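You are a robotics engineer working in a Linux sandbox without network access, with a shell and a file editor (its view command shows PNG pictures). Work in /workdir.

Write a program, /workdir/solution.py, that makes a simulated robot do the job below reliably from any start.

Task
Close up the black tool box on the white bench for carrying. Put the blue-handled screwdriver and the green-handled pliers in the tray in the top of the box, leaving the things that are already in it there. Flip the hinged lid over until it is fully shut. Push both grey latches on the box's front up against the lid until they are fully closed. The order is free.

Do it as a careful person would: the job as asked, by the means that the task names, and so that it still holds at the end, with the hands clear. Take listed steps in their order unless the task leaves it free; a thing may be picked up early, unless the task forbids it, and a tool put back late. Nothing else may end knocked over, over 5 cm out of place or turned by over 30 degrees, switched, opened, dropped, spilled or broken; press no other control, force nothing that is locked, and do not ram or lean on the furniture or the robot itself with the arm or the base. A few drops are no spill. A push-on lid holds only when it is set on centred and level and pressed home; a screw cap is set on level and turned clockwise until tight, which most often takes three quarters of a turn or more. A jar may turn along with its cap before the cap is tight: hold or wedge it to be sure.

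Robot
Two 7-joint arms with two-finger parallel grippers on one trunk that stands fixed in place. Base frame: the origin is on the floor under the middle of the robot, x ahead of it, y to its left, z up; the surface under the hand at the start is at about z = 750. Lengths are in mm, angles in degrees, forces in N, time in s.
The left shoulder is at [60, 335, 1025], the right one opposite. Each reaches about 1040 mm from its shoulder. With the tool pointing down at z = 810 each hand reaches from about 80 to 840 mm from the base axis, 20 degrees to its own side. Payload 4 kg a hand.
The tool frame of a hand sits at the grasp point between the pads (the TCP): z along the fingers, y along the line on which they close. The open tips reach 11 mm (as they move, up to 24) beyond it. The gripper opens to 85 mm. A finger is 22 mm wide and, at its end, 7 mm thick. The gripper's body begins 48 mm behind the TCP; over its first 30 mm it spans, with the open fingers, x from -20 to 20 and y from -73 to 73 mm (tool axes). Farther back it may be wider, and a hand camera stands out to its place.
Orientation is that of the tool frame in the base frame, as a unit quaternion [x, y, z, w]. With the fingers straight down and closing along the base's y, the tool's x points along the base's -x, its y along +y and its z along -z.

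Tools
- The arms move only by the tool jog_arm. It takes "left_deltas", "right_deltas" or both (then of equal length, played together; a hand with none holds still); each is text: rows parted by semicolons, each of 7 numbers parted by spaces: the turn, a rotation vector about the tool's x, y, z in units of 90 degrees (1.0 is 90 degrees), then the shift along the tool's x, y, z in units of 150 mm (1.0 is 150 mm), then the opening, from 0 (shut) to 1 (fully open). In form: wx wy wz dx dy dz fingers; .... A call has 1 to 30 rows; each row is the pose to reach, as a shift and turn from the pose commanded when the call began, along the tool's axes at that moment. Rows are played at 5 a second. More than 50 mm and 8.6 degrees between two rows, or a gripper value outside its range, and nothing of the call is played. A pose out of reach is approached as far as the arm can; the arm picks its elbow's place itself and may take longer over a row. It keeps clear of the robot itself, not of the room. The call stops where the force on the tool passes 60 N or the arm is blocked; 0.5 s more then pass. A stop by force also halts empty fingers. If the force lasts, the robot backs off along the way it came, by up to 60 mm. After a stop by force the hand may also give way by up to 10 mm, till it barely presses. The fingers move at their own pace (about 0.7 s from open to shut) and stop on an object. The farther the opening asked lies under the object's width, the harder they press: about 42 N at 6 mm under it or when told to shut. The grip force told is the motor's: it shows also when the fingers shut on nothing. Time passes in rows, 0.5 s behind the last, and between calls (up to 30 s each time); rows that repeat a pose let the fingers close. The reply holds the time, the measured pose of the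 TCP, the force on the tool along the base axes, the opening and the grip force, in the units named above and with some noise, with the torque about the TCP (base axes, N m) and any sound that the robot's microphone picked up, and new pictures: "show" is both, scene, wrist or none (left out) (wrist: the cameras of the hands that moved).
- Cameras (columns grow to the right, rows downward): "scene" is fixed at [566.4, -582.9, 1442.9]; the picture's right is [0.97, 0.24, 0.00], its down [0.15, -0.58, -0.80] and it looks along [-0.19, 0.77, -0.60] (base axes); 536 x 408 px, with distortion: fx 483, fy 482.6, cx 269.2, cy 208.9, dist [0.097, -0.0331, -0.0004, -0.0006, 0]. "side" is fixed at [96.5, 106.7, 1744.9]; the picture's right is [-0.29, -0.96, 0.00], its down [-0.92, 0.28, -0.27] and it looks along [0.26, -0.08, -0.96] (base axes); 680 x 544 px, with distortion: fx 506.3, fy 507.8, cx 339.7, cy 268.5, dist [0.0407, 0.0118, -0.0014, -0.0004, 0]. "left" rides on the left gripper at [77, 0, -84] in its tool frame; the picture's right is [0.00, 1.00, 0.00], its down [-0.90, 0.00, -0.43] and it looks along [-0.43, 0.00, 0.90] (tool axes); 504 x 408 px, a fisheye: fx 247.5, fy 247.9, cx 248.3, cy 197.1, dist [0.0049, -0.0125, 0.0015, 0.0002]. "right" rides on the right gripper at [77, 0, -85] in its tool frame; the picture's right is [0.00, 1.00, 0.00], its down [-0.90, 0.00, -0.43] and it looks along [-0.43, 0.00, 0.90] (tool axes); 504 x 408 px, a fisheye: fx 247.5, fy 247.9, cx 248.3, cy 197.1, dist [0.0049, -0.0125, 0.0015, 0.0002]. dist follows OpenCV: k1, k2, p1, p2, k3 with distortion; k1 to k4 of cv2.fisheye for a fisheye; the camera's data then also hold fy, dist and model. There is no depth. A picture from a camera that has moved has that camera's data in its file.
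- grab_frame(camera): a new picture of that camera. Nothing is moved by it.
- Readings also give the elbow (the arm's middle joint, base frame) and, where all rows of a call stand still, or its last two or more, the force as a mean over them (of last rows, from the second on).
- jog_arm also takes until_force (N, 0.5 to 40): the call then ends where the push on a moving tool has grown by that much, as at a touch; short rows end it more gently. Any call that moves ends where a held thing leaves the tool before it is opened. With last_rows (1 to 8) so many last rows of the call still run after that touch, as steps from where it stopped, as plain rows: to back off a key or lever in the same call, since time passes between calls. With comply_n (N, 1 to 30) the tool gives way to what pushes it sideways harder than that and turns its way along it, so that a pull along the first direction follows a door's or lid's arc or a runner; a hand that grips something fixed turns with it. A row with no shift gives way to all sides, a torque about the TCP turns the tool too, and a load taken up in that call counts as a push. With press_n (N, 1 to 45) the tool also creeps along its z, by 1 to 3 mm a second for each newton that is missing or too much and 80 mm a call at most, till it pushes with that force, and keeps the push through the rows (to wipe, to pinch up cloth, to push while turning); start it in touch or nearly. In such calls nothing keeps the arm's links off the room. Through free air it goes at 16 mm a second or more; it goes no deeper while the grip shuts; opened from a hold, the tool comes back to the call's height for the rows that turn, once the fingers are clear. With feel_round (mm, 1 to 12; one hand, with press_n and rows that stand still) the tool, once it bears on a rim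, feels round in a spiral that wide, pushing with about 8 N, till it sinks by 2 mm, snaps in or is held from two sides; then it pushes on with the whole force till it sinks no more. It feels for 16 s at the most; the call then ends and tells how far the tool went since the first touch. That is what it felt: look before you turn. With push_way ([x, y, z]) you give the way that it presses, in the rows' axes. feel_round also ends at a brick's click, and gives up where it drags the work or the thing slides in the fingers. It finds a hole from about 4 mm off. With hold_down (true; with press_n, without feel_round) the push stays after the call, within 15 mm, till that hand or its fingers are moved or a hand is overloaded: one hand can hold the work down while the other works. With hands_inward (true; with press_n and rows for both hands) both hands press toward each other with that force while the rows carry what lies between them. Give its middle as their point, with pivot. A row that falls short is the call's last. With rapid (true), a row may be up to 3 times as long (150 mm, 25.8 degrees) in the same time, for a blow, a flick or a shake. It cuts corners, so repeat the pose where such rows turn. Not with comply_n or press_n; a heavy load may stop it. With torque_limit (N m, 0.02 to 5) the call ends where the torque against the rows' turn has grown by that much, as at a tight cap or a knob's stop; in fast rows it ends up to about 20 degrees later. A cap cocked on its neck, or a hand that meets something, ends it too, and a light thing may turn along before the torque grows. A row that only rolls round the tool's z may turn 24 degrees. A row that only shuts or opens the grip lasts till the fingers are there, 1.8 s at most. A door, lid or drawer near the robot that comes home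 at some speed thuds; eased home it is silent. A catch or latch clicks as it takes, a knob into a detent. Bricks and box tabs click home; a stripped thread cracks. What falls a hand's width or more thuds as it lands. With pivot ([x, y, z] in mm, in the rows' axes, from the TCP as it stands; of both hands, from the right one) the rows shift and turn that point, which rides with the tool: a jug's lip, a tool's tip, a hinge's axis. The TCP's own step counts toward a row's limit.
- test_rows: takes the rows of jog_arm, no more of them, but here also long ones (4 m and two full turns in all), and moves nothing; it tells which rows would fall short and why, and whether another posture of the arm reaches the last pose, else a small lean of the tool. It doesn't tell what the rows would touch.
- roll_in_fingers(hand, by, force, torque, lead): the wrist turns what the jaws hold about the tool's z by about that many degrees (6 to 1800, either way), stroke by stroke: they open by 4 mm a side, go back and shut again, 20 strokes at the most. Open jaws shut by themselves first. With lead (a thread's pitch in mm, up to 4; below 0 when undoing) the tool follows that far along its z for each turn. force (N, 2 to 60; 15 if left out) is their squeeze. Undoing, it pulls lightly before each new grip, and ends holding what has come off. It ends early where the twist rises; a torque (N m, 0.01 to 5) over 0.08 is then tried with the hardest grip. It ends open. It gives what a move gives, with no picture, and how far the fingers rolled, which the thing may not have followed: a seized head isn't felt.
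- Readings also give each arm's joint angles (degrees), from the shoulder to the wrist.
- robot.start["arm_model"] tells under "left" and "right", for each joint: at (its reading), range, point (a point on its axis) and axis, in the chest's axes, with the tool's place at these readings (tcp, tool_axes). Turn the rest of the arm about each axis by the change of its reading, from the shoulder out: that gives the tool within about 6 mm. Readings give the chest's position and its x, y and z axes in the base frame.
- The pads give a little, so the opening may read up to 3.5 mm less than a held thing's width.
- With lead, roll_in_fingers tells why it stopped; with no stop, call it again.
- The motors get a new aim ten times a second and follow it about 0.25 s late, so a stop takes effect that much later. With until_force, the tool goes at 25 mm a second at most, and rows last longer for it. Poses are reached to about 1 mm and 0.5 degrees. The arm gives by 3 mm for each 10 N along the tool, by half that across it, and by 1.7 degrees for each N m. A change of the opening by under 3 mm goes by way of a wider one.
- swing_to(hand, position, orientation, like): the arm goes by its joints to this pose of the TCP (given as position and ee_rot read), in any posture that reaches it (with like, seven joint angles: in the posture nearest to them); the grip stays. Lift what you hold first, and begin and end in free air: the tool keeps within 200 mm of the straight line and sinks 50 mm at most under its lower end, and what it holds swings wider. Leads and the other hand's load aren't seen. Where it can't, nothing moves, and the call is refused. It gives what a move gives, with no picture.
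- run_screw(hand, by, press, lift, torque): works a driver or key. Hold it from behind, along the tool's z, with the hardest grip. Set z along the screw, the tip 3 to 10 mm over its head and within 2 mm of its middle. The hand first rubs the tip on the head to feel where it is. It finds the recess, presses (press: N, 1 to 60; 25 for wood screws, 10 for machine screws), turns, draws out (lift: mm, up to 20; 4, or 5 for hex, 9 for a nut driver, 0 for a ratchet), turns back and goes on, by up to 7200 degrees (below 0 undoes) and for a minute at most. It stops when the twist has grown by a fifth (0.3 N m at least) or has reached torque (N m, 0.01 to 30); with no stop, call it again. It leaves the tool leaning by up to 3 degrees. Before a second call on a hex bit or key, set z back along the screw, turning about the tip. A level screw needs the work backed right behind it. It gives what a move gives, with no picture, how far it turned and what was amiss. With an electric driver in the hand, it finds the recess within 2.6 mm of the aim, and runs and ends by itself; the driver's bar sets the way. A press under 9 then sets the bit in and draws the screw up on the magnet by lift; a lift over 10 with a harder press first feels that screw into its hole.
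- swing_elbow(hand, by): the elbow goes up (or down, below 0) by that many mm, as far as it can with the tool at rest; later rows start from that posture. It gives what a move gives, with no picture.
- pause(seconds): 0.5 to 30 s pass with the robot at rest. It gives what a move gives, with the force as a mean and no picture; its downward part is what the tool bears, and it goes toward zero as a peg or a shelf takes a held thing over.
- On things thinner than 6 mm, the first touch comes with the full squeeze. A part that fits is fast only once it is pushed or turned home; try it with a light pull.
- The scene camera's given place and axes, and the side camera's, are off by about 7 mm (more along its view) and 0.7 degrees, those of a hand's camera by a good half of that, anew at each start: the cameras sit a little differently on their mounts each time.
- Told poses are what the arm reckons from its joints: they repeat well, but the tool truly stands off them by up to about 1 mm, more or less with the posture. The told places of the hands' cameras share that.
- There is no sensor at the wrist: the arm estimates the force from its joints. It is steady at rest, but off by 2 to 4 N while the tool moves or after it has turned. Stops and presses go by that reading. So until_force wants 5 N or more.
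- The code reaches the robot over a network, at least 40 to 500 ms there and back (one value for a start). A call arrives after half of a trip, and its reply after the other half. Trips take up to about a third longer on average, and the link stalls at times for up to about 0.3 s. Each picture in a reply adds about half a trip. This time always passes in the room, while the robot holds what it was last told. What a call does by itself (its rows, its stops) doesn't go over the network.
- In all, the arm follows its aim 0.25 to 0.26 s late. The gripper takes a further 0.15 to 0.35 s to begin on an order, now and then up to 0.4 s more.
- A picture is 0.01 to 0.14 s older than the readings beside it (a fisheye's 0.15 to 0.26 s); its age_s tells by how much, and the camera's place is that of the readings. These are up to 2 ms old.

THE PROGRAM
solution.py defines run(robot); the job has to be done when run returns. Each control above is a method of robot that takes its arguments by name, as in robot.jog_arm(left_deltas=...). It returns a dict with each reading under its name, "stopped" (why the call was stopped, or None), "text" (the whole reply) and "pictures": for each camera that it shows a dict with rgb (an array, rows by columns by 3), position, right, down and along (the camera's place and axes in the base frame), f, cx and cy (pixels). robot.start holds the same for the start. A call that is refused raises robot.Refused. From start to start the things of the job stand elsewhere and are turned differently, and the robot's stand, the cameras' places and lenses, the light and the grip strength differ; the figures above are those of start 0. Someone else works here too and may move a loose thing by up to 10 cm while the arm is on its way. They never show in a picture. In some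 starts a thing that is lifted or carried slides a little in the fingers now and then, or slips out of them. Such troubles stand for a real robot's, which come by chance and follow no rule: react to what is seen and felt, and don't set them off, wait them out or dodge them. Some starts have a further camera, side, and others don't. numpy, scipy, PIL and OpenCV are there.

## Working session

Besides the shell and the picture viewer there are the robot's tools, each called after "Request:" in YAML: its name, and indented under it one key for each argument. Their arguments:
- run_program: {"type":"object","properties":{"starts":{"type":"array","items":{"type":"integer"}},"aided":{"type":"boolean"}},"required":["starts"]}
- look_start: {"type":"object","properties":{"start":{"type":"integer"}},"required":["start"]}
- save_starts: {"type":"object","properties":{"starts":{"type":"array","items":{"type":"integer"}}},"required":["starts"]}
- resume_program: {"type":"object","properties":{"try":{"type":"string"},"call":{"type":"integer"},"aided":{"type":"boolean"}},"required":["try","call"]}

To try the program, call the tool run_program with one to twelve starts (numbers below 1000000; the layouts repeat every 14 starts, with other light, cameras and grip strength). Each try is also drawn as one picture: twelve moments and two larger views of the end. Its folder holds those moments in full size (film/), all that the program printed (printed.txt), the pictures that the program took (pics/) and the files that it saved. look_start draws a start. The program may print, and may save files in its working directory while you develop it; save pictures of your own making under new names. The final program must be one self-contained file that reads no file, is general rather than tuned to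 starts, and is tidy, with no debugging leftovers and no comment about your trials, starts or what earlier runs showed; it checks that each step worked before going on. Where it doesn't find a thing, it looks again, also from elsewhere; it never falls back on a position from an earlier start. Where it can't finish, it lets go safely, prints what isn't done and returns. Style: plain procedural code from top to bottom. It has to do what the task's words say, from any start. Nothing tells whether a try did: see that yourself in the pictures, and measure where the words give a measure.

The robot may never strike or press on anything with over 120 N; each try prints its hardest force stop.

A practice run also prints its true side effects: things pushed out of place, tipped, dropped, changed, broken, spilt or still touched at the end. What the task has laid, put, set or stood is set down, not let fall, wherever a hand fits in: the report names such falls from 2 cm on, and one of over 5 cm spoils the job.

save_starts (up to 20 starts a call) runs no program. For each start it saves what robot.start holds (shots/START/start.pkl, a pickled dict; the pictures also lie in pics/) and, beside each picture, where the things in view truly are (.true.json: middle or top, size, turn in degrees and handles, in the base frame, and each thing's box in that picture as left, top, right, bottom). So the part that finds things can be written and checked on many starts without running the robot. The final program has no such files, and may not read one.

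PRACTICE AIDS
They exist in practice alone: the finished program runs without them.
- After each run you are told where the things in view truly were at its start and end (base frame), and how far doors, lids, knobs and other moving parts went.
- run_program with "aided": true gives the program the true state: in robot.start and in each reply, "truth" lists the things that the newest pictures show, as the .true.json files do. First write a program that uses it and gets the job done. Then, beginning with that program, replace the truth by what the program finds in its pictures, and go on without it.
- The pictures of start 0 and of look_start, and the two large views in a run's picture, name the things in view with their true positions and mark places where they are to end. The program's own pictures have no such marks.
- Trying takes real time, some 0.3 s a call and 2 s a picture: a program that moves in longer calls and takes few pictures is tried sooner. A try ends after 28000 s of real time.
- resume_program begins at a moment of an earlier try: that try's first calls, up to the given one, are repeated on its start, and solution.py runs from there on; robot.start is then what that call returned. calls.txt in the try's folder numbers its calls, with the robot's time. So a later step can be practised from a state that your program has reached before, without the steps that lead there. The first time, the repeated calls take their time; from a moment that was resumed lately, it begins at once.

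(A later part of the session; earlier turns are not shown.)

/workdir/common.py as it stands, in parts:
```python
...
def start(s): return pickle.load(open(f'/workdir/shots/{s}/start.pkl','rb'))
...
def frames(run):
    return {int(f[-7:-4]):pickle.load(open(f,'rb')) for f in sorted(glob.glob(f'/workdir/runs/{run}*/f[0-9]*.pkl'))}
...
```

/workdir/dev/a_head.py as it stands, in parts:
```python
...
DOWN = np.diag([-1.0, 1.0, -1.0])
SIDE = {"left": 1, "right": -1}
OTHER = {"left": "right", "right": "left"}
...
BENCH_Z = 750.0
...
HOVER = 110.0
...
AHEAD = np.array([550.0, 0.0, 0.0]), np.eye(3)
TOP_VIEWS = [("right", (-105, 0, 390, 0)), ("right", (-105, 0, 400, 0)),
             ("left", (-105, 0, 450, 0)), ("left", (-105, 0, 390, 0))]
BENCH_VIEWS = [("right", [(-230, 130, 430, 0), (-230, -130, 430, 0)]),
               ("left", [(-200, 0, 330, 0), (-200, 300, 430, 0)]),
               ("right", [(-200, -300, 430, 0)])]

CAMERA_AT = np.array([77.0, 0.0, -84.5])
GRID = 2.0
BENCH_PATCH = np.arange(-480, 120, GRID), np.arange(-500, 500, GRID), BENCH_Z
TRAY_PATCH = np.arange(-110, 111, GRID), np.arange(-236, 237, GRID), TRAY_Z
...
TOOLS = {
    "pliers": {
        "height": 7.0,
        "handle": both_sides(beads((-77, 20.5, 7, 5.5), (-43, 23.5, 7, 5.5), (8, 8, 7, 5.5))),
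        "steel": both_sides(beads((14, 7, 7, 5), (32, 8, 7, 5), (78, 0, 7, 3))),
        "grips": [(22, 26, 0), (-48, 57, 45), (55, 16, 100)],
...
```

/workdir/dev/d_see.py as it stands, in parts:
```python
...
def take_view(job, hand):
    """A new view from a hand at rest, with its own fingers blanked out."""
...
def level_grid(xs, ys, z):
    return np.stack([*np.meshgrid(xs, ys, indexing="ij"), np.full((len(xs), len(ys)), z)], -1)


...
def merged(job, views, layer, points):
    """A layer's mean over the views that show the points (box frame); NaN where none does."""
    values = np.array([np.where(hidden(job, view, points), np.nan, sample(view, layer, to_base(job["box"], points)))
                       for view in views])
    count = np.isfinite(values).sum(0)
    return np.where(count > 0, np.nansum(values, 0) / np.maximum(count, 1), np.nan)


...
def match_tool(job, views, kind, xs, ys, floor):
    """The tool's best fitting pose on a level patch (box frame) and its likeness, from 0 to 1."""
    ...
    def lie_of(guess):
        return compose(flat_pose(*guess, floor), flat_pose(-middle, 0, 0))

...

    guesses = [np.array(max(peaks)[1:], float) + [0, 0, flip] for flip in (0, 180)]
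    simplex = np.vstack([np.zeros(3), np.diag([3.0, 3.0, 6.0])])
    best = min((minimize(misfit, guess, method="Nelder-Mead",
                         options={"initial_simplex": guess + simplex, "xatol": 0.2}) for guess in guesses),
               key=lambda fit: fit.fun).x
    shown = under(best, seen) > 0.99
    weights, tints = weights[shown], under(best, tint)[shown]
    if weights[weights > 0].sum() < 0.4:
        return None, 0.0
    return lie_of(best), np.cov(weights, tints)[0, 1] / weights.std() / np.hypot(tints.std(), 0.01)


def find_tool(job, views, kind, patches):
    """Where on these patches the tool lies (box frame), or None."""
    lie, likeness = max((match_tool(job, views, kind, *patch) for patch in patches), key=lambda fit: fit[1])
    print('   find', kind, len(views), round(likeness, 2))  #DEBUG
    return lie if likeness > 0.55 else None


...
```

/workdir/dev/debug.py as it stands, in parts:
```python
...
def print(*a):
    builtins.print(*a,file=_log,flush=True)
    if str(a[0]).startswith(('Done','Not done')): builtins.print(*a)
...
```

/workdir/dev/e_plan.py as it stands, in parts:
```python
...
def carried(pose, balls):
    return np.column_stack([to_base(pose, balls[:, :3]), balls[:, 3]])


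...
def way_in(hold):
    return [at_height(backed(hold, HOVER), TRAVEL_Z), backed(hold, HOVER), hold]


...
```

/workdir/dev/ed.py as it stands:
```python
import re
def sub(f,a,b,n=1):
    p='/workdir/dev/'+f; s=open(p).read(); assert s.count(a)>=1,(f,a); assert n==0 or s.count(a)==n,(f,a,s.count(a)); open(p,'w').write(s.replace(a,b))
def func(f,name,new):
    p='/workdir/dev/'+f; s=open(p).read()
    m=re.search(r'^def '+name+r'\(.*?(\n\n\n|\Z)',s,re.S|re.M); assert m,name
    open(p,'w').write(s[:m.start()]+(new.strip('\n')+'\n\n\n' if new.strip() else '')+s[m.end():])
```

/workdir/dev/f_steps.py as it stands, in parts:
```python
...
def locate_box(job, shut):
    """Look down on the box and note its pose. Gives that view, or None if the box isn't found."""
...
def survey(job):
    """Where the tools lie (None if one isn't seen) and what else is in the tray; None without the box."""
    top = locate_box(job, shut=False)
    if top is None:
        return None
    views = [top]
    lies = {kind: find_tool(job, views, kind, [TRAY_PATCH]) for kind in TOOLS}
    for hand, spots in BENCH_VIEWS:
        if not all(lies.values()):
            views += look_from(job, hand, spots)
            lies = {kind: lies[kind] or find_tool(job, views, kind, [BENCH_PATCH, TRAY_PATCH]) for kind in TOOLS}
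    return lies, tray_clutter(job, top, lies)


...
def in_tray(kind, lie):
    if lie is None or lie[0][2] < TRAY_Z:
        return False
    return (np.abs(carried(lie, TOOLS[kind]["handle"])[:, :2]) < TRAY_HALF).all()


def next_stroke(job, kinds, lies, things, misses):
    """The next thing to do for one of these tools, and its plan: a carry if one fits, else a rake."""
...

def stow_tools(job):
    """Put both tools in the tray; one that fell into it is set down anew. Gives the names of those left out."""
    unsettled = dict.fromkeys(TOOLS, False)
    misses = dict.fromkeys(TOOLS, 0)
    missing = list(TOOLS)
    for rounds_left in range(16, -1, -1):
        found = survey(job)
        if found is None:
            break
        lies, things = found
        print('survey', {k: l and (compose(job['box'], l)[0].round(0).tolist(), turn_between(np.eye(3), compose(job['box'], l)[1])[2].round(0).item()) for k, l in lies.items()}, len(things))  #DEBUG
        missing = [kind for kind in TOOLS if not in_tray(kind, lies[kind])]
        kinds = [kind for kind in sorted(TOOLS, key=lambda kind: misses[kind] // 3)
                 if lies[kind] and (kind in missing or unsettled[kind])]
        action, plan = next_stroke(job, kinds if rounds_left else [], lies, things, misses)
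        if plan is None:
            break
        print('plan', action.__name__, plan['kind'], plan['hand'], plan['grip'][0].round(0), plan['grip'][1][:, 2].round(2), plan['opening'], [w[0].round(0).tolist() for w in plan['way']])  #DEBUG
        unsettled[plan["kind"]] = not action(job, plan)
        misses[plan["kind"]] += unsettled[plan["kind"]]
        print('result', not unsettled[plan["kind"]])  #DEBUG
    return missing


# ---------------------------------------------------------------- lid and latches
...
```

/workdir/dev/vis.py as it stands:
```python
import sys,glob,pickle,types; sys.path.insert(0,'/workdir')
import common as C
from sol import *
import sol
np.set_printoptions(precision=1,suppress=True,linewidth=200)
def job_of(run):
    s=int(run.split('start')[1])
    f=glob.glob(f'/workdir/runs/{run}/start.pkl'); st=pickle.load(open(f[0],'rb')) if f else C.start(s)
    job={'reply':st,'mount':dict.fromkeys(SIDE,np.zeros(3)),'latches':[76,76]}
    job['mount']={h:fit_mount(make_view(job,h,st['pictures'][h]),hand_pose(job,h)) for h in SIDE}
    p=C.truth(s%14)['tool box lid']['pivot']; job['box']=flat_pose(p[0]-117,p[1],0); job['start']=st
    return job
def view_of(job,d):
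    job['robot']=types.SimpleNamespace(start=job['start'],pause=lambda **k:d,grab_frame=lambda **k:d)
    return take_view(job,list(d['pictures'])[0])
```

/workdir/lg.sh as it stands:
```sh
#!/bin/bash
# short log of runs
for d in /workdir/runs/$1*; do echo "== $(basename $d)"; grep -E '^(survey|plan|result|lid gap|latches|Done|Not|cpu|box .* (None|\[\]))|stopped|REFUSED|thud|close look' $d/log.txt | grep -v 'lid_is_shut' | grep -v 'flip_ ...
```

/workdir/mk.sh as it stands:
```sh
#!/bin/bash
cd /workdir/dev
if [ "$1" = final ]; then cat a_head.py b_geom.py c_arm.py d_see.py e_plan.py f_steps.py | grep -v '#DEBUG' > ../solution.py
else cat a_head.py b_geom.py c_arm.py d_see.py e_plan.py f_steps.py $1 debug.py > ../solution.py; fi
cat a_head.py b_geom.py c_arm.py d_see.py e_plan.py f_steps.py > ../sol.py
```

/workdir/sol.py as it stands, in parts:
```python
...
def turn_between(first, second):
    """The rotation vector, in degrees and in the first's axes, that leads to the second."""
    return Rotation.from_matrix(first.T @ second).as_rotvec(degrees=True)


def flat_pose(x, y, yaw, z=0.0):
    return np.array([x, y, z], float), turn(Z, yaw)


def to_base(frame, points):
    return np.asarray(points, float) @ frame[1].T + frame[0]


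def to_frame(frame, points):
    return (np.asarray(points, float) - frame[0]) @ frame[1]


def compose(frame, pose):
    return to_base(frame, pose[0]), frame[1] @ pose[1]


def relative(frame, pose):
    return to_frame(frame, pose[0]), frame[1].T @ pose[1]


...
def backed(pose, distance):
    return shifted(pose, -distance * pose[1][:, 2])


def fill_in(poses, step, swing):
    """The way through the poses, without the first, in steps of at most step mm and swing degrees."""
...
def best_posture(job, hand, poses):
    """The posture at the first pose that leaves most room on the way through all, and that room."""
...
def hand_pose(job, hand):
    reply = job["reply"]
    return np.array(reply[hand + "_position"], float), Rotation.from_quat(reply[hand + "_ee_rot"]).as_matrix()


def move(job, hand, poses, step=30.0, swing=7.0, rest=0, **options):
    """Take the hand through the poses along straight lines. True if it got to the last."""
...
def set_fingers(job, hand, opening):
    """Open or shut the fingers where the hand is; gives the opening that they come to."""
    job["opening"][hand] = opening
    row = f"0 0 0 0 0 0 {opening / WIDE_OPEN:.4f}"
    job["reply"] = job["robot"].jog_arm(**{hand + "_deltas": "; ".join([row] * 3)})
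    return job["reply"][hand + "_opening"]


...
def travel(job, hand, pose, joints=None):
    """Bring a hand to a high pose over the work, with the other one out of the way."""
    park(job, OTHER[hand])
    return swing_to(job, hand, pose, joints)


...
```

Request:
run_program:
  starts: [14,18,19]
  aided: true

```text
start 14: the program ran to its end; ended at 456 s after 160 calls; force stops 0; side effects: none; picture: runs/008_start14/film.png
truly, at the start (base frame, mm): blue screwdriver middle [298.0, 201.0, 762.0], turned 19.0 degrees; tool box tray top [540.0, 85.0, 836.0], turned 90.0 degrees; green pliers middle [359.0, -59.0, 756.0], turned 95.0 degrees; tool box lid middle [728.0, 85.0, 975.0], turned to 119.0 degrees (shut 0.0, open 119.0); left tool box latch middle [388.0, -65.0, 860.0], turned to 75.4 degrees (shut 0.0, open 165.0); right tool box latch middle [388.0, 235.0, 860.0], turned to 75.4 degrees (shut 0.0, open 165.0); marking crayon middle [482.0, 134.0, 843.0], turned 96.0 degrees; steel bracket middle [606.0, 205.0, 844.0], turned 90.0 degrees; tool tray middle [540.0, 85.0, 847.0], turned 90.0 degrees; open tool box middle [538.0, 85.0, 815.0], turned 90.0 degrees; wooden stirring stick middle [460.0, 385.0, 753.0], turned 2.0 degrees; measuring jug middle [635.0, 440.0, 822.0], turned -30.0 degrees
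truly, at the end (base frame, mm): blue screwdriver middle [543.0, -24.0, 848.0], turned -89.0 degrees; tool box tray top [543.0, 84.0, 836.0], turned 91.0 degrees; green pliers middle [551.0, 150.0, 842.0], turned 91.0 degrees; tool box lid middle [541.0, 84.0, 902.0], turned to -0.0 degrees (shut 0.0, open 119.0); left tool box latch middle [426.0, -67.0, 885.0], turned to -0.0 degrees (shut 0.0, open 165.0); right tool box latch middle [423.0, 232.0, 885.0], turned to 0.1 degrees (shut 0.0, open 165.0); water spray trigger middle [629.0, 570.0, 930.0], turned to -0.0 degrees (shut 0.0, open 20.0); kitchen scale middle [380.0, 510.0, 759.0], turned 90.0 degrees; wooden stirring stick middle [460.0, 385.0, 753.0], turned 2.0 degrees; measuring jug middle [635.0, 440.0, 822.0], turned -30.0 degrees; pale coir ply middle [365.0, -329.0, 752.0], its own corners [[196.0, -265.0, 752.0], [199.0, -364.0, 752.0], [532.0, -426.0, 752.0], [537.0, -243.0, 752.0]], 100% lying open; long coir sheet middle [375.0, -329.0, 751.0], its own corners [[176.0, -264.0, 751.0], [178.0, -364.0, 751.0], [572.0, -426.0, 751.0], [579.0, -246.0, 751.0]], 100% lying open; kitchen scale tare button middle [466.0, 565.0, 769.0], slid to -0.0 (shut 0.0, open 2.0)
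truly, parts that move: tool box lid turns from 0 (shut) to 119 (open) degrees: 119 at the start, -0 to 119 on the way, -0 at the end; left tool box latch turns from 0 (shut) to 165 (open) degrees: 75.4 at the start, 0 to 121 on the way, -0 at the end; right tool box latch turns from 0 (shut) to 165 (open) degrees: 75.4 at the start, 0.1 to 148.6 on the way, 0.1 at the end; water spray trigger turns from 0 (shut) to 20 (open) degrees: -0 at the start, -0 to -0 on the way, -0 at the end; kitchen scale tare button slides from 0 (shut) to 2 (open) mm: -0 at the start, -0 to -0 on the way, -0 at the end
Done: both tools are in the tray, the lid is shut and both latches are closed.

start 18: the program ran to its end; ended at 511 s after 201 calls; force stops 0; side effects: none; picture: runs/008_start18/film.png
truly, at the start (base frame, mm): blue screwdriver middle [358.0, 157.0, 762.0], turned 88.0 degrees; tool box tray top [505.0, -20.0, 836.0], turned 90.0 degrees; green pliers middle [279.0, -2.0, 756.0], turned -88.0 degrees; tool box lid middle [693.0, -20.0, 975.0], turned to 119.0 degrees (shut 0.0, open 119.0); left tool box latch middle [353.0, -170.0, 860.0], turned to 75.4 degrees (shut 0.0, open 165.0); right tool box latch middle [353.0, 130.0, 860.0], turned to 75.4 degrees (shut 0.0, open 165.0); tool tray middle [505.0, -20.0, 847.0], turned 90.0 degrees; marking crayon middle [447.0, 29.0, 843.0], turned 96.0 degrees; open tool box middle [503.0, -20.0, 815.0], turned 90.0 degrees; pale coir ply middle [365.0, -379.0, 752.0], its own corners [[196.0, -315.0, 752.0], [199.0, -414.0, 752.0], [532.0, -476.0, 752.0], [537.0, -293.0, 752.0]], 100% lying open; long coir sheet middle [375.0, -379.0, 751.0], its own corners [[176.0, -314.0, 751.0],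 [178.0, -414.0, 751.0], [572.0, -476.0, 751.0], [579.0, -296.0, 751.0]], 100% lying open; tiny coir wisp middle [216.0, -298.0, 754.0]; steel bracket middle [571.0, 100.0, 844.0], turned 90.0 degrees
truly, at the end (base frame, mm): blue screwdriver middle [503.0, 98.0, 848.0], turned 90.0 degrees; tool box tray top [505.0, -20.0, 836.0], turned 90.0 degrees; green pliers middle [514.0, -122.0, 842.0], turned -91.0 degrees; tool box lid middle [503.0, -20.0, 902.0], turned to -0.0 degrees (shut 0.0, open 119.0); left tool box latch middle [387.0, -170.0, 885.0], turned to -0.0 degrees (shut 0.0, open 165.0); right tool box latch middle [387.0, 130.0, 885.0], turned to 0.1 degrees (shut 0.0, open 165.0); kitchen scale middle [380.0, 460.0, 759.0], turned 90.0 degrees; pale coir ply middle [365.0, -379.0, 752.0], its own corners [[196.0, -315.0, 752.0], [199.0, -414.0, 752.0], [532.0, -476.0, 752.0], [537.0, -293.0, 752.0]], 100% lying open; long coir sheet middle [375.0, -379.0, 751.0], its own corners [[176.0, -314.0, 751.0], [178.0, -414.0, 751.0], [572.0, -476.0, 751.0], [579.0, -296.0, 751.0]], 100% lying open; measuring jug middle [635.0, 390.0, 822.0], turned -30.0 degrees; wooden stirring stick middle [460.0, 335.0, 753.0], turned 2.0 degrees
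truly, parts that move: tool box lid turns from 0 (shut) to 119 (open) degrees: 119 at the start, -0 to 119 on the way, -0 at the end; left tool box latch turns from 0 (shut) to 165 (open) degrees: 75.4 at the start, 0 to 120.4 on the way, -0 at the end; right tool box latch turns from 0 (shut) to 165 (open) degrees: 75.4 at the start, 0.1 to 151.6 on the way, 0.1 at the end; water spray trigger turns from 0 (shut) to 20 (open) degrees: -0 at the start, -0 to -0 on the way, -0 at the end; kitchen scale tare button slides from 0 (shut) to 2 (open) mm: -0 at the start, -0 to -0 on the way, -0 at the end
Done: both tools are in the tray, the lid is shut and both latches are closed.

start 19: the program ran to its end; ended at 509 s after 178 calls; force stops 0; side effects: none; picture: runs/008_start19/film.png
truly, at the start (base frame, mm): blue screwdriver middle [345.0, 139.0, 762.0], turned -128.0 degrees; tool box tray top [581.0, -20.0, 836.0], turned 90.0 degrees; green pliers middle [363.0, -127.0, 756.0], turned 122.0 degrees; tool box lid middle [769.0, -20.0, 975.0], turned to 119.0 degrees (shut 0.0, open 119.0); left tool box latch middle [429.0, -170.0, 860.0], turned to 75.4 degrees (shut 0.0, open 165.0); right tool box latch middle [429.0, 130.0, 860.0], turned to 75.4 degrees (shut 0.0, open 165.0); tool tray middle [581.0, -20.0, 847.0], turned 90.0 degrees; marking crayon middle [523.0, 29.0, 843.0], turned 96.0 degrees; open tool box middle [579.0, -20.0, 815.0], turned 90.0 degrees; pale coir ply middle [365.0, -379.0, 752.0], its own corners [[196.0, -315.0, 752.0], [199.0, -414.0, 752.0], [532.0, -476.0, 752.0], [537.0, -293.0, 752.0]], 100% lying open; long coir sheet middle [375.0, -379.0, 751.0], its own corners [[176.0, -314.0, 751.0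], [178.0, -414.0, 751.0], [572.0, -476.0, 751.0], [579.0, -296.0, 751.0]], 100% lying open; tiny coir wisp middle [216.0, -298.0, 754.0]; steel bracket middle [647.0, 100.0, 844.0], turned 90.0 degrees
truly, at the end (base frame, mm): blue screwdriver middle [627.0, -84.0, 848.0], turned -92.0 degrees; tool box tray top [585.0, -20.0, 836.0], turned 89.0 degrees; green pliers middle [578.0, -128.0, 842.0], turned 89.0 degrees; tool box lid middle [583.0, -19.0, 902.0], turned to -0.0 degrees (shut 0.0, open 119.0); left tool box latch middle [464.0, -168.0, 885.0], turned to -0.0 degrees (shut 0.0, open 165.0); right tool box latch middle [469.0, 132.0, 885.0], turned to 0.1 degrees (shut 0.0, open 165.0); water spray trigger middle [629.0, 520.0, 930.0], turned to -0.0 degrees (shut 0.0, open 20.0); kitchen scale middle [380.0, 460.0, 759.0], turned 90.0 degrees; kitchen scale tare button middle [466.0, 515.0, 769.0], slid to -0.0 (shut 0.0, open 2.0); pale coir ply middle [365.0, -379.0, 752.0], its own corners [[196.0, -315.0, 752.0], [199.0, -414.0, 752.0], [532.0, -476.0, 752.0], [537.0, -293.0, 752.0]], 100% lying open; long coir sheet middle [375.0, -379.0, 751.0], its own corners [[176.0, -314.0, 751.0], [178.0, -414.0, 751.0], [572.0, -476.0, 751.0], [579.0, -296.0, 751.0]], 100% lying open; measuring jug middle [635.0, 390.0, 822.0], turned -30.0 degrees; wooden stirring stick middle [460.0, 335.0, 753.0], turned 2.0 degrees
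truly, parts that move: tool box lid turns from 0 (shut) to 119 (open) degrees: 119 at the start, -0 to 119 on the way, -0 at the end; left tool box latch turns from 0 (shut) to 165 (open) degrees: 75.4 at the start, 0 to 119.6 on the way, -0 at the end; right tool box latch turns from 0 (shut) to 165 (open) degrees: 75.4 at the start, 0.1 to 149.7 on the way, 0.1 at the end; water spray trigger turns from 0 (shut) to 20 (open) degrees: -0 at the start, -0 to -0 on the way, -0 at the end; kitchen scale tare button slides from 0 (shut) to 2 (open) mm: -0 at the start, -0 to -0 on the way, -0 at the end
Done: both tools are in the tray, the lid is shut and both latches are closed.
```

```bash
cd /workdir; ./lg.sh 008 | grep -v "close look.* 0\.[89][0-9]*$"; grep -h shove runs/008*/log.txt | cut -c1-60
```

```text
== 008_start14
survey {'pliers': ([399, -63, 750], 73), 'screwdriver': ([295, 198, 750], 18)} 369
plan carry screwdriver right [-38.   0.  26.] [ 0.  0. -1.] 51 [[-244, 119, 750], [-244, 119, 762], [-259, 119, 762], [-259, 119, 910], [0, -108, 910], [0, -108, 836]]
result True
  #40 swing_to travel<look_from REFUSED it found no way there; nothing moved
survey {'pliers': ([399, -63, 750], 73), 'screwdriver': ([545, -23, 836], -86)} 371
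plan rake pliers left [-35.  10.  26.] [ 0.   -0.59 -0.81] 0 [[-144, -143, 750], [-206, -123, 750]]
result True
survey {'pliers': ([367, -56, 750], 37), 'screwdriver': ([544, -24, 836], -87)} 368
plan carry pliers left [ 4.  0. 25.] [ 0.71  0.   -0.71] 52 [[-176, -136, 750], [-176, -136, 762], [-221, -136, 762], [-221, -136, 910], [12, 72, 910], [12, 72, 836]]
result True
survey {'pliers': ([549, 150, 836], 91), 'screwdriver': ([542, -23, 836], -90)} 364
lid gap 1.2832192447006037
latches [122, 149]
latches [78, 149]
latches [0, 149]
latches [0, 88]
latches [0, 0]
Done: both tools are in the tray, the lid is shut and both latches are closed.
cpu 16.996518965
== 008_start18
survey {'pliers': ([281, -1, 750], -87), 'screwdriver': ([368, 157, 750], 82)} 373
plan carry pliers right [22.  0. 26.] [ 0.  0. -1.] 52 [[-224, 10, 750], [-224, 10, 762], [-224, 10, 762], [-224, 10, 910], [12, -108, 910], [12, -108, 836]]
result True
survey {'pliers': ([513, -121, 836], -91), 'screwdriver': ([368, 157, 750], 83)} 369
plan carry screwdriver right [-58.   9.  33.] [ 0.26 -0.39 -0.88] 39 [[-141, 170, 750], [-141, 170, 755], [-215, 96, 755], [-215, 96, 750]]
   close look screwdriver 110 [-83.8  -5.8   0. ] [  -0.    -0.  -161.6] 0.5927139244376787
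result False
survey {'pliers': ([514, -122, 836], -90), 'screwdriver': ([368, 156, 750], 83)} 372
plan carry screwdriver right [-58.   9.  33.] [ 0.26 -0.39 -0.88] 39 [[-141, 170, 750], [-141, 170, 755], [-215, 96, 755], [-215, 96, 750]]
   close look screwdriver 110 [-82.7  -5.8   0. ] [  -0.    -0.  -160.7] 0.595270352294388
result False
survey {'pliers': ([513, -122, 836], -91), 'screwdriver': ([368, 157, 750], 83)} 368
plan carry screwdriver left [-51.   9.  33.] [ 0.5  -0.35 -0.79] 39 [[-141, 173, 750], [-141, 173, 755], [-215, 99, 755], [-215, 99, 750]]
   close look screwdriver 110 [ 1.6 -1.5  0. ] [ 0.  0. -4.] 0.7772746299210462
   close look screwdriver 45 [-11.6  -1.8   0. ] [ 0.   0.  -0.6] 0.6417041631772121
result True
survey {'pliers': ([514, -122, 836], -91), 'screwdriver': ([288, 95, 750], 88)} 372
plan carry screwdriver right [-38.   0.  26.] [ 0.  0. -1.] 51 [[-216, 110, 750], [-216, 110, 762], [-216, 110, 762], [-216, 110, 910], [0, 108, 910], [0, 108, 836]]
result True
survey {'pliers': ([514, -120, 836], -90), 'screwdriver': ([499, 98, 836], 96)} 346
lid gap 2.083219244700558
latches [122, 152]
latches [77, 152]
latches [0, 152]
latches [0, 74]
latches [0, 0]
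Done: both tools are in the tray, the lid is shut and both latches are closed.
cpu 26.506683288
== 008_start19
survey {'pliers': ([415, -131, 750], 99), 'screwdriver': ([444, 139, 750], -67)} 346
plan carry pliers left [34.  2. 28.] [-0.5  -0.09 -0.86] 52 [[-164, -112, 750], [-164, -112, 762], [-224, -112, 762], [-224, -112, 910], [0, -102, 910], [0, -102, 836]]
  #43 jog_a carry<stow_tools l t109 p[346.6, -96.8, 917] F[1 0 1] o0 q[46 22 -4 116 -34 16 64]  stopped in row 15 (left hand): the held thing left the tool; the commanded pose is now the mea
result False
survey {'pliers': ([353, -109, 750], 101), 'screwdriver': ([444, 140, 750], -67)} 343
plan carry pliers right [22.  0. 26.] [ 0.  0. -1.] 52 [[-225, -90, 750], [-225, -90, 762], [-240, -90, 762], [-240, -90, 910], [0, -102, 910], [0, -102, 836]]
result True
survey {'pliers': ([574, -133, 836], 88), 'screwdriver': ([444, 139, 750], -67)} 331
plan carry screwdriver right [-57.  -4.  30.] [ 0.26  0.2  -0.94] 51 [[-142, 159, 750], [-142, 159, 762], [-202, 159, 762], [-202, 159, 910], [48, -54, 910], [48, -54, 836]]
result True
survey {'pliers': ([573, -133, 836], 89), 'screwdriver': ([621, -85, 836], -95)} 358
lid gap 1.9832192447006491
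latches [119, 150]
latches [62, 149]
latches [0, 150]
latches [0, 68]
latches [0, 0]
Done: both tools are in the tray, the lid is shut and both latches are closed.
cpu 39.174294695
shove pliers {'room': np.float64(15.727037514285778), 'hand'
shove screwdriver {'room': -inf, 'hand': 'left', 'joints': N
shove pliers {'room': -inf, 'hand': 'left', 'joints': None}
shove screwdriver {'room': np.float64(7.982013271509686), 'h
shove pliers {'room': np.float64(13.672677415582598), 'hand'
shove screwdriver {'room': np.float64(11.527829550032076), '
```

```bash
cd /workdir && grep -B3 -A6 REFUSED runs/008_start14/log.txt | cut -c1-200; grep -h "find" runs/008*/log.txt | awk '{print $2,$3,$4}' | sort | uniq -c | awk '{printf "%s:%s:%s(%s) ",substr($2,1,1),$3,$4,$1}'; echo; cat runs/00[678]*/log.txt | grep swing | awk '{print}' | wc -l; python - <<'E'
import glob,re
for f in sorted(glob.glob('/workdir/runs/00[78]*/log.txt')):
    t0=0;q={}
    for l in open(f):
        m=re.search(r'#\d+ (\w+) (\S+) (\w) t(\d+) .* q(\[.*?\])',l)
        if m:
            if m[1]=='swing' and int(m[4])-t0>12: print(f[-22:-8],m[2],m[3],int(m[4])-t0,q.get(m[3]),m[5])
            t0=int(m[4]); q[m[3]]=m[5]
E
```

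```text
box False (array([540.3,  83.4,   0. ]), np.float64(1.2))
   find pliers 1 0.06
   find screwdriver 1 0.9
  #40 swing_to travel<look_from REFUSED it found no way there; nothing moved
  #41 swing travel<look_from r t97 p[389.9, -49.7, 1095.4] F[0 -4 1] o39.6 q[38 17 -2 78 1 86 140] 
  #42 pause look_from<survey r t98 p[390.0, -49.8, 1095.3] F[0 -4 2] o39.6 q[38 17 -2 78 1 86 140] 
  #43 grab right look_from<survey
   find pliers 2 0.92
survey {'pliers': ([399.0, -63.0, 750.0], 73.0), 'screwdriver': ([545.0, -23.0, 836.0], -86.0)} 371
plan rake pliers left [-35.  10.  26.] [ 0.   -0.59 -0.81] 0 [[-144.0, -143.0, 750.0], [-206.0, -123.0, 750.0]]
p:1:0.0(2) p:1:0.06(2) p:1:0.21(1) p:1:0.32(2) p:1:0.34(2) p:1:0.73(3) p:1:0.75(2) p:1:0.77(2) p:1:0.84(1) p:2:0.91(1) p:2:0.92(1) p:2:0.93(2) p:3:0.89(1) p:3:0.9(2) p:3:0.92(2) s:1:0.0(6) s:1:0.37(1) s:1:0.38(1) s:1:0.43(1) s:1:0.46(2) s:1:0.48(1) s:1:0.78(1) s:1:0.83(1) s:1:0.89(1) s:1:0.9(2) s:2:0.83(1) s:2:0.85(1) s:3:0.79(1) s:3:0.8(2) s:3:0.82(1) s:3:0.86(1) s:3:0.88(1) s:3:0.93(1) s:3:0.94(3) 
367
uns/007_start2 travel<reach_for r 18 [34 12 -1 84 0 84 144] [66 46 3 42 -2 91 -147]
uns/007_start5 travel<reach_for l 14 [-16 4 -0 78 0 98 135] [67 14 7 106 27 75 -123]
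uns/007_start6 travel<look_from r 13 [38 40 30 60 -19 85 -101] [30 40 -3 47 2 93 148]
uns/007_start6 travel<reach_for r 17 [25 13 -1 82 0 84 154] [-7 26 -42 107 -38 43 -84]
uns/007_start6 travel<reach_for r 16 [26 14 0 82 -0 85 155] [-7 26 -42 107 -38 42 -84]
uns/007_start6 travel<reach_for r 19 [24 14 -2 82 0 85 154] [64 29 3 75 -1 76 -145]
uns/007_start6 travel<look_from r 14 [23 46 7 44 -5 91 -108] [31 40 -1 47 1 93 148]
ns/008_start14 travel<reach_for l 14 [-19 4 -4 77 1 98 135] [79 41 -7 71 42 95 -128]
ns/008_start14 park<travel l 14 [43 51 10 50 28 106 -124] [-15 4 0 77 0 98 135]
ns/008_start18 travel<reach_for r 13 [36 4 4 93 -0 83 146] [42 15 -36 106 41 49 -14]
ns/008_start19 travel<reach_for r 17 [26 13 -0 83 0 84 153] [40 12 0 100 0 68 -119]
ns/008_start19 travel<look_from r 14 [27 37 7 61 -4 82 -112] [31 39 -2 48 1 92 146]
ns/008_start19 travel<reach_for r 32 [26 13 -0 83 0 84 152] [70 49 6 40 14 93 46]
```

```bash
cd /workdir && cat > /tmp/t2.py <<'E'
import sys; sys.path.insert(0,'/workdir/dev')
from vis import *
import os
sol.print=lambda *a:0
for run in sorted(os.listdir('/workdir/runs')):
    if run<'005': continue
    job=job_of(run); F=C.frames(run+'/'); b0=job['box']; out=[]
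    F={int(f[-7:-4]):pickle.load(open(f,'rb')) for f in sorted(glob.glob(f'/workdir/runs/{run}/f[0-9]*.pkl'))}
    for n,d in F.items():
        h=list(d['pictures'])[0]
        if h not in SIDE: continue
        T={t['name']:t for t in (d.get('truth') or [])}
        if 'tool box lid' in T and T['tool box lid']['centre'][2]<950: continue
        v=view_of(job,d); e=to_frame(b0,v['eye'][0])
        if abs(e[0]+105)>45 or abs(e[1])>40 or e[2]<1100: continue
        for k in TOOLS:
            l,s=match_tool(job,[v],k,*TRAY_PATCH)
            if s>0.3: out.append('%s%.2f'%(k[0],s)+('(%.0f %.0f)'%tuple(carried(l,TOOLS[k]['handle']).mean(0)[:2]) if s<.7 else ''))
    print(run,*out)
E
python /tmp/t2.py
```

```text
005_start0
005_start10
005_start11
005_start13
005_start17
005_start18 s0.31(58 83) p0.34(-36 29) s0.36(60 82)
005_start21 p0.37(-74 30)
005_start32
006_start0 s0.86
006_start4 p0.78 p0.79 p0.78 s0.82
007_start0 s0.86 p0.80 s0.86
007_start1 p0.77 s0.36(82 65) p0.77 s0.84
007_start2 p0.80 s0.43(-1 -64) p0.80 s0.81
007_start3 p0.80 s0.39(11 37) p0.80 s0.80
007_start5 p0.82 s0.57(1 -60) p0.82 s0.87
007_start6 p0.79 p0.79 s0.32(81 77) p0.79 s0.34(83 79) p0.79 s0.47(-4 -51) p0.79 s0.31(81 64) p0.78 s0.80
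008_start14 s0.90 s0.89 p0.84 s0.88
008_start18 p0.34(-36 29) s0.45(64 91) p0.34(-35 30) p0.75 s0.45(80 80) p0.75 s0.40(81 70) p0.75 s0.45(79 77) p0.75 s0.46(80 77) p0.75 s0.79
008_start19 p0.32(-69 23) p0.33(-69 27) p0.79 s0.49(-2 -68) p0.79 s0.83
```

```bash
cd /workdir && cat > /tmp/t2.py <<'E'
import sys; sys.path.insert(0,'/workdir/dev')
from vis import *
import os
sol.print=lambda *a:0
for run in sorted(os.listdir('/workdir/runs')):
    if run<'006': continue
    job=job_of(run); b0=job['box']; out=[]
    F={int(f[-7:-4]):pickle.load(open(f,'rb')) for f in sorted(glob.glob(f'/workdir/runs/{run}/f[0-9]*.pkl'))}
    for n,d in F.items():
        h=list(d['pictures'])[0]
        if h not in SIDE: continue
        T={t['name']:t for t in (d.get('truth') or [])}
        if 'tool box lid' in T and T['tool box lid']['centre'][2]<950: continue
        v=view_of(job,d); e=to_frame(b0,v['eye'][0])
        if abs(e[0]+105)>45 or abs(e[1])>40 or e[2]<1100: continue
        for k in TOOLS:
            l,s=match_tool(job,[v],k,*TRAY_PATCH)
            if s>0.36:
                med=np.nanmedian(merged(job,[v],k,level_grid(*TRAY_PATCH)))
                bench=np.nanmedian(merged(job,[v],k,level_grid(np.arange(-260,-130,4),np.arange(-200,200,4),750)))
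                ins=np.nanmean(merged(job,[v],k,carried(l,TOOLS[k]['handle'])[:,:3]))
                out.append('%s%.2f(%d|%d|%d)'%(k[0],s,100*ins,100*med,100*bench))
    print(run,*dict.fromkeys(out))
E
python /tmp/t2.py
```

```text
006_start0 s0.86(8|-6|-7)
006_start4 p0.78(14|-6|-3) p0.79(13|-6|-3) s0.82(8|-7|-7)
007_start0 s0.86(8|-6|-7) p0.80(14|-6|-4)
007_start1 p0.77(14|-4|-2) s0.84(10|-4|-6)
007_start2 p0.80(16|-5|-3) s0.43(-2|-6|-7) s0.81(7|-6|-7)
007_start3 p0.80(14|-5|-5) s0.39(-3|-5|-7) s0.80(9|-4|-7)
007_start5 p0.82(14|-6|-3) s0.57(-1|-7|-7) p0.82(14|-6|-1) s0.87(6|-7|-7)
007_start6 p0.79(17|-4|-3) p0.79(18|-4|-3) s0.47(-2|-4|-6) p0.78(18|-4|-3) s0.80(9|-4|-6)
008_start14 s0.90(8|-7|-6) s0.89(8|-7|-6) p0.84(11|-8|0) s0.88(8|-7|-6)
008_start18 s0.45(0|-3|0) p0.75(16|-3|0) p0.75(15|-3|0) s0.40(-1|-3|0) p0.75(14|-3|0) s0.46(0|-3|0) s0.79(10|-3|-1)
008_start19 p0.79(17|-4|-1) s0.49(-2|-7|-7) s0.83(7|-7|-7)
```

```bash
cd /workdir/dev && cat > /tmp/e.py <<'E'
import sys; sys.path.insert(0,'/workdir/dev')
from ed import *
sub('d_see.py','''    if weights[weights > 0].sum() < 0.4:
        return None, 0.0
    return lie_of(best), np.cov(weights, tints)[0, 1] / weights.std() / np.hypot(tints.std(), 0.01)
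''','''    if weights[weights > 0].sum() < 0.4 or weights[weights < 0].sum() > -0.2:
        return None, 0.0
    shape = np.cov(weights, tints)[0, 1] / weights.std() / np.hypot(tints.std(), 0.01)
    colour = (tints[weights > 0].mean() - tints[weights < 0].mean()) / 0.05
    job["colour"] = colour  #DEBUG
    return lie_of(best), shape * np.clip(colour, 0, 1)
''')
func('d_see.py','look_from','''
def look_from(job, first_hand, spots):
    """Views from camera spots (x, y and height over the bench), by the other hand where this one can't reach."""
    views = []
    for x, y, height in spots:
        pose = compose(job["box"], (np.array([x, y, BENCH_Z + height]) - DOWN @ CAMERA_AT, DOWN))
        for hand in (first_hand, OTHER[first_hand]):
            joints, room = best_posture(job, hand, [pose])
            if room > 5 and travel(job, hand, pose, joints):
                views.append(take_view(job, hand))
                break
    return views
''')
sub('a_head.py','''TOP_VIEWS = [("right", (-105, 0, 390, 0)), ("right", (-105, 0, 400, 0)),
             ("left", (-105, 0, 450, 0)), ("left", (-105, 0, 390, 0))]
''','''TOP_VIEWS = [("right", (-105, 0, 390)), ("right", (-105, 0, 400)), ("left", (-105, 0, 430)), ("left", (-105, 0, 390))]
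''')
sub('a_head.py','''BENCH_VIEWS = [("right", [(-230, 130, 430, 0), (-230, -130, 430, 0)]),
               ("left", [(-200, 0, 330, 0), (-200, 300, 430, 0)]),
               ("right", [(-200, -300, 430, 0)])]''','''BENCH_VIEWS = [("right", [(-230, -120, 410), (-230, 120, 410)]),
               ("left", [(-260, 0, 330), (-200, 300, 430)]),
               ("right", [(-200, -300, 430)])]''')
E
python /tmp/e.py && cd .. && ./mk.sh && cat > /tmp/t2.py <<'E'
import sys; sys.path.insert(0,'/workdir/dev')
import os; os.environ['OMP_NUM_THREADS']='1'; os.environ['OPENBLAS_NUM_THREADS']='1'
from vis import *
sol.print=lambda *a:0
N={'pliers':'green pliers','screwdriver':'blue screwdriver'}
def one(run):
    job=job_of(run); b0=job['box']; good={k:[] for k in TOOLS}; bad=[]
    F={int(f[-7:-4]):pickle.load(open(f,'rb')) for f in sorted(glob.glob(f'/workdir/runs/{run}/f[0-9]*.pkl'))}
    for n,d in F.items():
        h=list(d['pictures'])[0]
        if h not in SIDE: continue
        T={t['name']:t for t in (d.get('truth') or [])}
        if 'tool box lid' in T and T['tool box lid']['centre'][2]<950: continue
        v=view_of(job,d); e=to_frame(b0,v['eye'][0])
        if e[2]<1100: continue
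        top=not(abs(e[0]+105)>45 or abs(e[1])>40)
        for k in TOOLS:
            l,s=match_tool(job,[v],k,*(TRAY_PATCH if top else BENCH_PATCH))
            if not l: continue
            t=T.get(N[k])
            ok=t and np.linalg.norm((carried(compose(b0,l),TOOLS[k]['handle']).mean(0)-carried(flat_pose(*t['centre'][:2],t['yaw']),TOOLS[k]['handle']).mean(0))[:2])<30
            (good[k] if ok else bad).append((round(s,2),round(job['colour'],2)))
    return run,{k:(np.min(g,0).tolist(),np.median(g,0).round(2).tolist()) for k,g in good.items() if g},np.array(max(bad,default=0)).tolist()
import multiprocessing as mp
for r in mp.Pool(2).map(one,[r for r in sorted(os.listdir('/workdir/runs')) if r>'005']): print(*r)
E
python /tmp/t2.py
```

```text
005_start0 {'pliers': ([0.89, 1.76], [0.92, 1.91]), 'screwdriver': ([0.88, 1.5], [0.92, 1.6])} [0.02, 0.1]
005_start10 {'pliers': ([0.83, 1.65], [0.89, 1.8]), 'screwdriver': ([0.94, 1.93], [0.96, 2.01])} [0.07, 0.23]
005_start11 {'pliers': ([0.86, 1.62], [0.9, 1.74]), 'screwdriver': ([0.75, 1.07], [0.86, 1.4])} [0.06, 0.24]
005_start13 {'pliers': ([0.89, 1.51], [0.9, 1.77]), 'screwdriver': ([0.88, 1.23], [0.9, 1.42])} [0.06, 0.21]
005_start17 {'pliers': ([0.82, 1.88], [0.89, 1.92]), 'screwdriver': ([0.27, 0.52], [0.91, 1.63])} [0.02, 0.1]
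005_start18 {'pliers': ([0.88, 1.31], [0.9, 1.6]), 'screwdriver': ([0.83, 1.4], [0.86, 1.54])} [0.08, 0.24]
005_start21 {'pliers': ([0.84, 1.49], [0.88, 1.78]), 'screwdriver': ([0.83, 1.27], [0.88, 1.46])} [0.09, 0.24]
005_start32 {'pliers': ([0.87, 1.56], [0.89, 1.7]), 'screwdriver': ([0.9, 1.34], [0.91, 1.36])} [0.07, 0.25]
006_start0 {'pliers': ([0.94, 1.95], [0.94, 1.95]), 'screwdriver': ([0.86, 1.85], [0.93, 1.86])} [0.04, 0.14]
006_start4 {'pliers': ([0.78, 1.77], [0.79, 1.9]), 'screwdriver': ([0.82, 1.38], [0.92, 1.65])} [0.22, 0.41]
007_start0 {'pliers': ([0.8, 1.77], [0.92, 1.92]), 'screwdriver': ([0.86, 1.84], [0.9, 1.9])} [0.21, 0.38]
007_start1 {'pliers': ([0.77, 1.79], [0.82, 1.83]), 'screwdriver': ([0.84, 1.86], [0.9, 1.88])} [0.21, 0.65]
007_start2 {'pliers': ([0.8, 1.82], [0.84, 1.9]), 'screwdriver': ([0.81, 1.38], [0.89, 1.7])} [0.24, 0.6]
007_start3 {'pliers': ([0.8, 1.91], [0.84, 1.94]), 'screwdriver': ([0.8, 1.63], [0.9, 1.78])} [0.16, 0.59]
007_start5 {'pliers': ([0.82, 1.8], [0.86, 1.88]), 'screwdriver': ([0.87, 1.57], [0.92, 1.58])} [0.19, 0.33]
007_start6 {'pliers': ([0.78, 1.84], [0.79, 1.92]), 'screwdriver': ([0.8, 1.73], [0.96, 2.02])} [0.18, 0.64]
008_start14 {'pliers': ([0.84, 1.81], [0.94, 1.96]), 'screwdriver': ([0.8, 1.26], [0.88, 2.03])} [0.0, 0.03]
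008_start18 {'pliers': ([0.75, 1.51], [0.75, 1.73]), 'screwdriver': ([0.79, 1.24], [0.82, 1.45])} [0.15, 0.32]
008_start19 {'pliers': ([0.79, 1.88], [0.9, 1.9]), 'screwdriver': ([0.83, 1.5], [0.93, 1.7])} [0.22, 0.67]
```

```bash
cd /workdir/dev && cat > /tmp/e.py <<'E'
import sys; sys.path.insert(0,'/workdir/dev')
from ed import *
sub('d_see.py','    job["colour"] = colour  #DEBUG\n','')
sub('d_see.py','likeness > 0.55','likeness > 0.5')
func('f_steps.py','reach_for','''
def look_closely(job, hand, kind, lie):
    """The tool's lie and likeness as the nearing hand sees it; the known lie where it has no fair view of that."""
    view = take_view(job, hand)
    sight = to_base(job["box"], lie[0]) - view["eye"][0]
    shown = np.isfinite(merged(job, [view], kind, carried(lie, TOOLS[kind]["handle"])[:, :3])).mean()
    if shown < 0.75 or -sight[2] < 0.4 * np.linalg.norm(sight):
        return lie, 1.0
    return match_tool(job, [view], kind, *(lie[0][axis] + np.arange(-190, 191, GRID) for axis in (0, 1)), lie[0][2])


def reach_for(job, plan):
    """Bring the fingers to the tool, looking again on the way. False if it isn't there or they are stopped.

    A tool that is plainly seen lying otherwise than planned is noted in the plan.
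    """
    hand, lie = plan["hand"], plan["way"][0]
    hold = compose(job["box"], compose(lie, plan["grip"]))
    if not travel(job, hand, way_in(hold)[0], plan["joints"]):
        return False
    job["opening"][hand] = plan["opening"]
    for distance in (HOVER, 45):
        if not move(job, hand, [backed(hold, distance)], step=15):
            return False
        seen, likeness = look_closely(job, hand, plan["kind"], lie)
        print('   close look', plan['kind'], distance, seen and relative(lie, seen)[0].round(1), seen and turn_between(lie[1], seen[1]).round(1), likeness)  #DEBUG
        if likeness < 0.5 or np.linalg.norm(seen[0] - lie[0]) > 14 or abs(turn_between(lie[1], seen[1])[2]) > 10:
            plan["seen"] = seen if likeness > 0.85 else None
            return False
        lie = seen
        hold = compose(job["box"], compose(lie, plan["grip"]))
    move(job, hand, [hold], step=3, until_force=10)
    return np.linalg.norm(hand_pose(job, hand)[0] - hold[0]) < 5
''')
func('f_steps.py','stow_tools','''
def stow_tools(job):
    """Put both tools in the tray; one that fell into it is set down anew. Gives the names of those left out."""
    unsettled = dict.fromkeys(TOOLS, False)
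    misses = dict.fromkeys(TOOLS, 0)
    lies, things = survey(job)
    for _ in range(18):
        print('survey', {k: l and (compose(job['box'], l)[0].round(0).tolist(), turn_between(np.eye(3), compose(job['box'], l)[1])[2].round(0).item()) for k, l in lies.items()})  #DEBUG
        kinds = [kind for kind in sorted(TOOLS, key=lambda kind: misses[kind] // 3)
                 if lies[kind] and (unsettled[kind] or not in_tray(kind, lies[kind]))]
        action, plan = next_stroke(job, kinds, lies, things, misses)
        if plan is None:
            break
        print('plan', action.__name__, plan['kind'], plan['hand'], plan['grip'][0].round(0), plan['grip'][1][:, 2].round(2), plan['opening'], [w[0].round(0).tolist() for w in plan['way']])  #DEBUG
        kind = plan["kind"]
        unsettled[kind] = not action(job, plan)
        misses[kind] += unsettled[kind]
        print('result', not unsettled[kind])  #DEBUG
        if plan.get("seen"):
            lies[kind] = plan["seen"]
        else:
            lies, things = survey(job)
    return [kind for kind in TOOLS if not in_tray(kind, lies[kind])]
''')
sub('f_steps.py','''; None without the box."""
    top = locate_box(job, shut=False)
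    if top is None:
        return None''','''."""
    top = locate_box(job, shut=False)
    if top is None:
        return dict.fromkeys(TOOLS), None''')
E
python /tmp/e.py && cat > t_drop.py <<'E'
# dev test: let each tool fall once on its way
_lower = lower; _done = set()
def lower(job, plan):
    k, h = plan['kind'], plan['hand']
    if k in _done or plan['way'][-1][0][2] < 800: return _lower(job, plan)
    _done.add(k)
    rng = np.random.default_rng(int(job['robot'].start['pictures']['left']['rgb'].sum()) + len(k))
    way = fill_in(plan['way'][3:5], 5, 3)
    x = rng.uniform(-150, -20)
    lie = min(way, key=lambda w: abs(w[0][0] - x))
    print('plan drop at', lie[0].round(), turn_between(np.eye(3), lie[1]).round())
    move(job, h, [compose(job['box'], compose(w, plan['grip'])) for w in (plan['way'][4], lie)], step=15)
    set_fingers(job, h, 45); set_fingers(job, h, 0)
    return False
E
cd .. && ./mk.sh t_drop.py && python -c "import sol"
```

```text
(no output)
```

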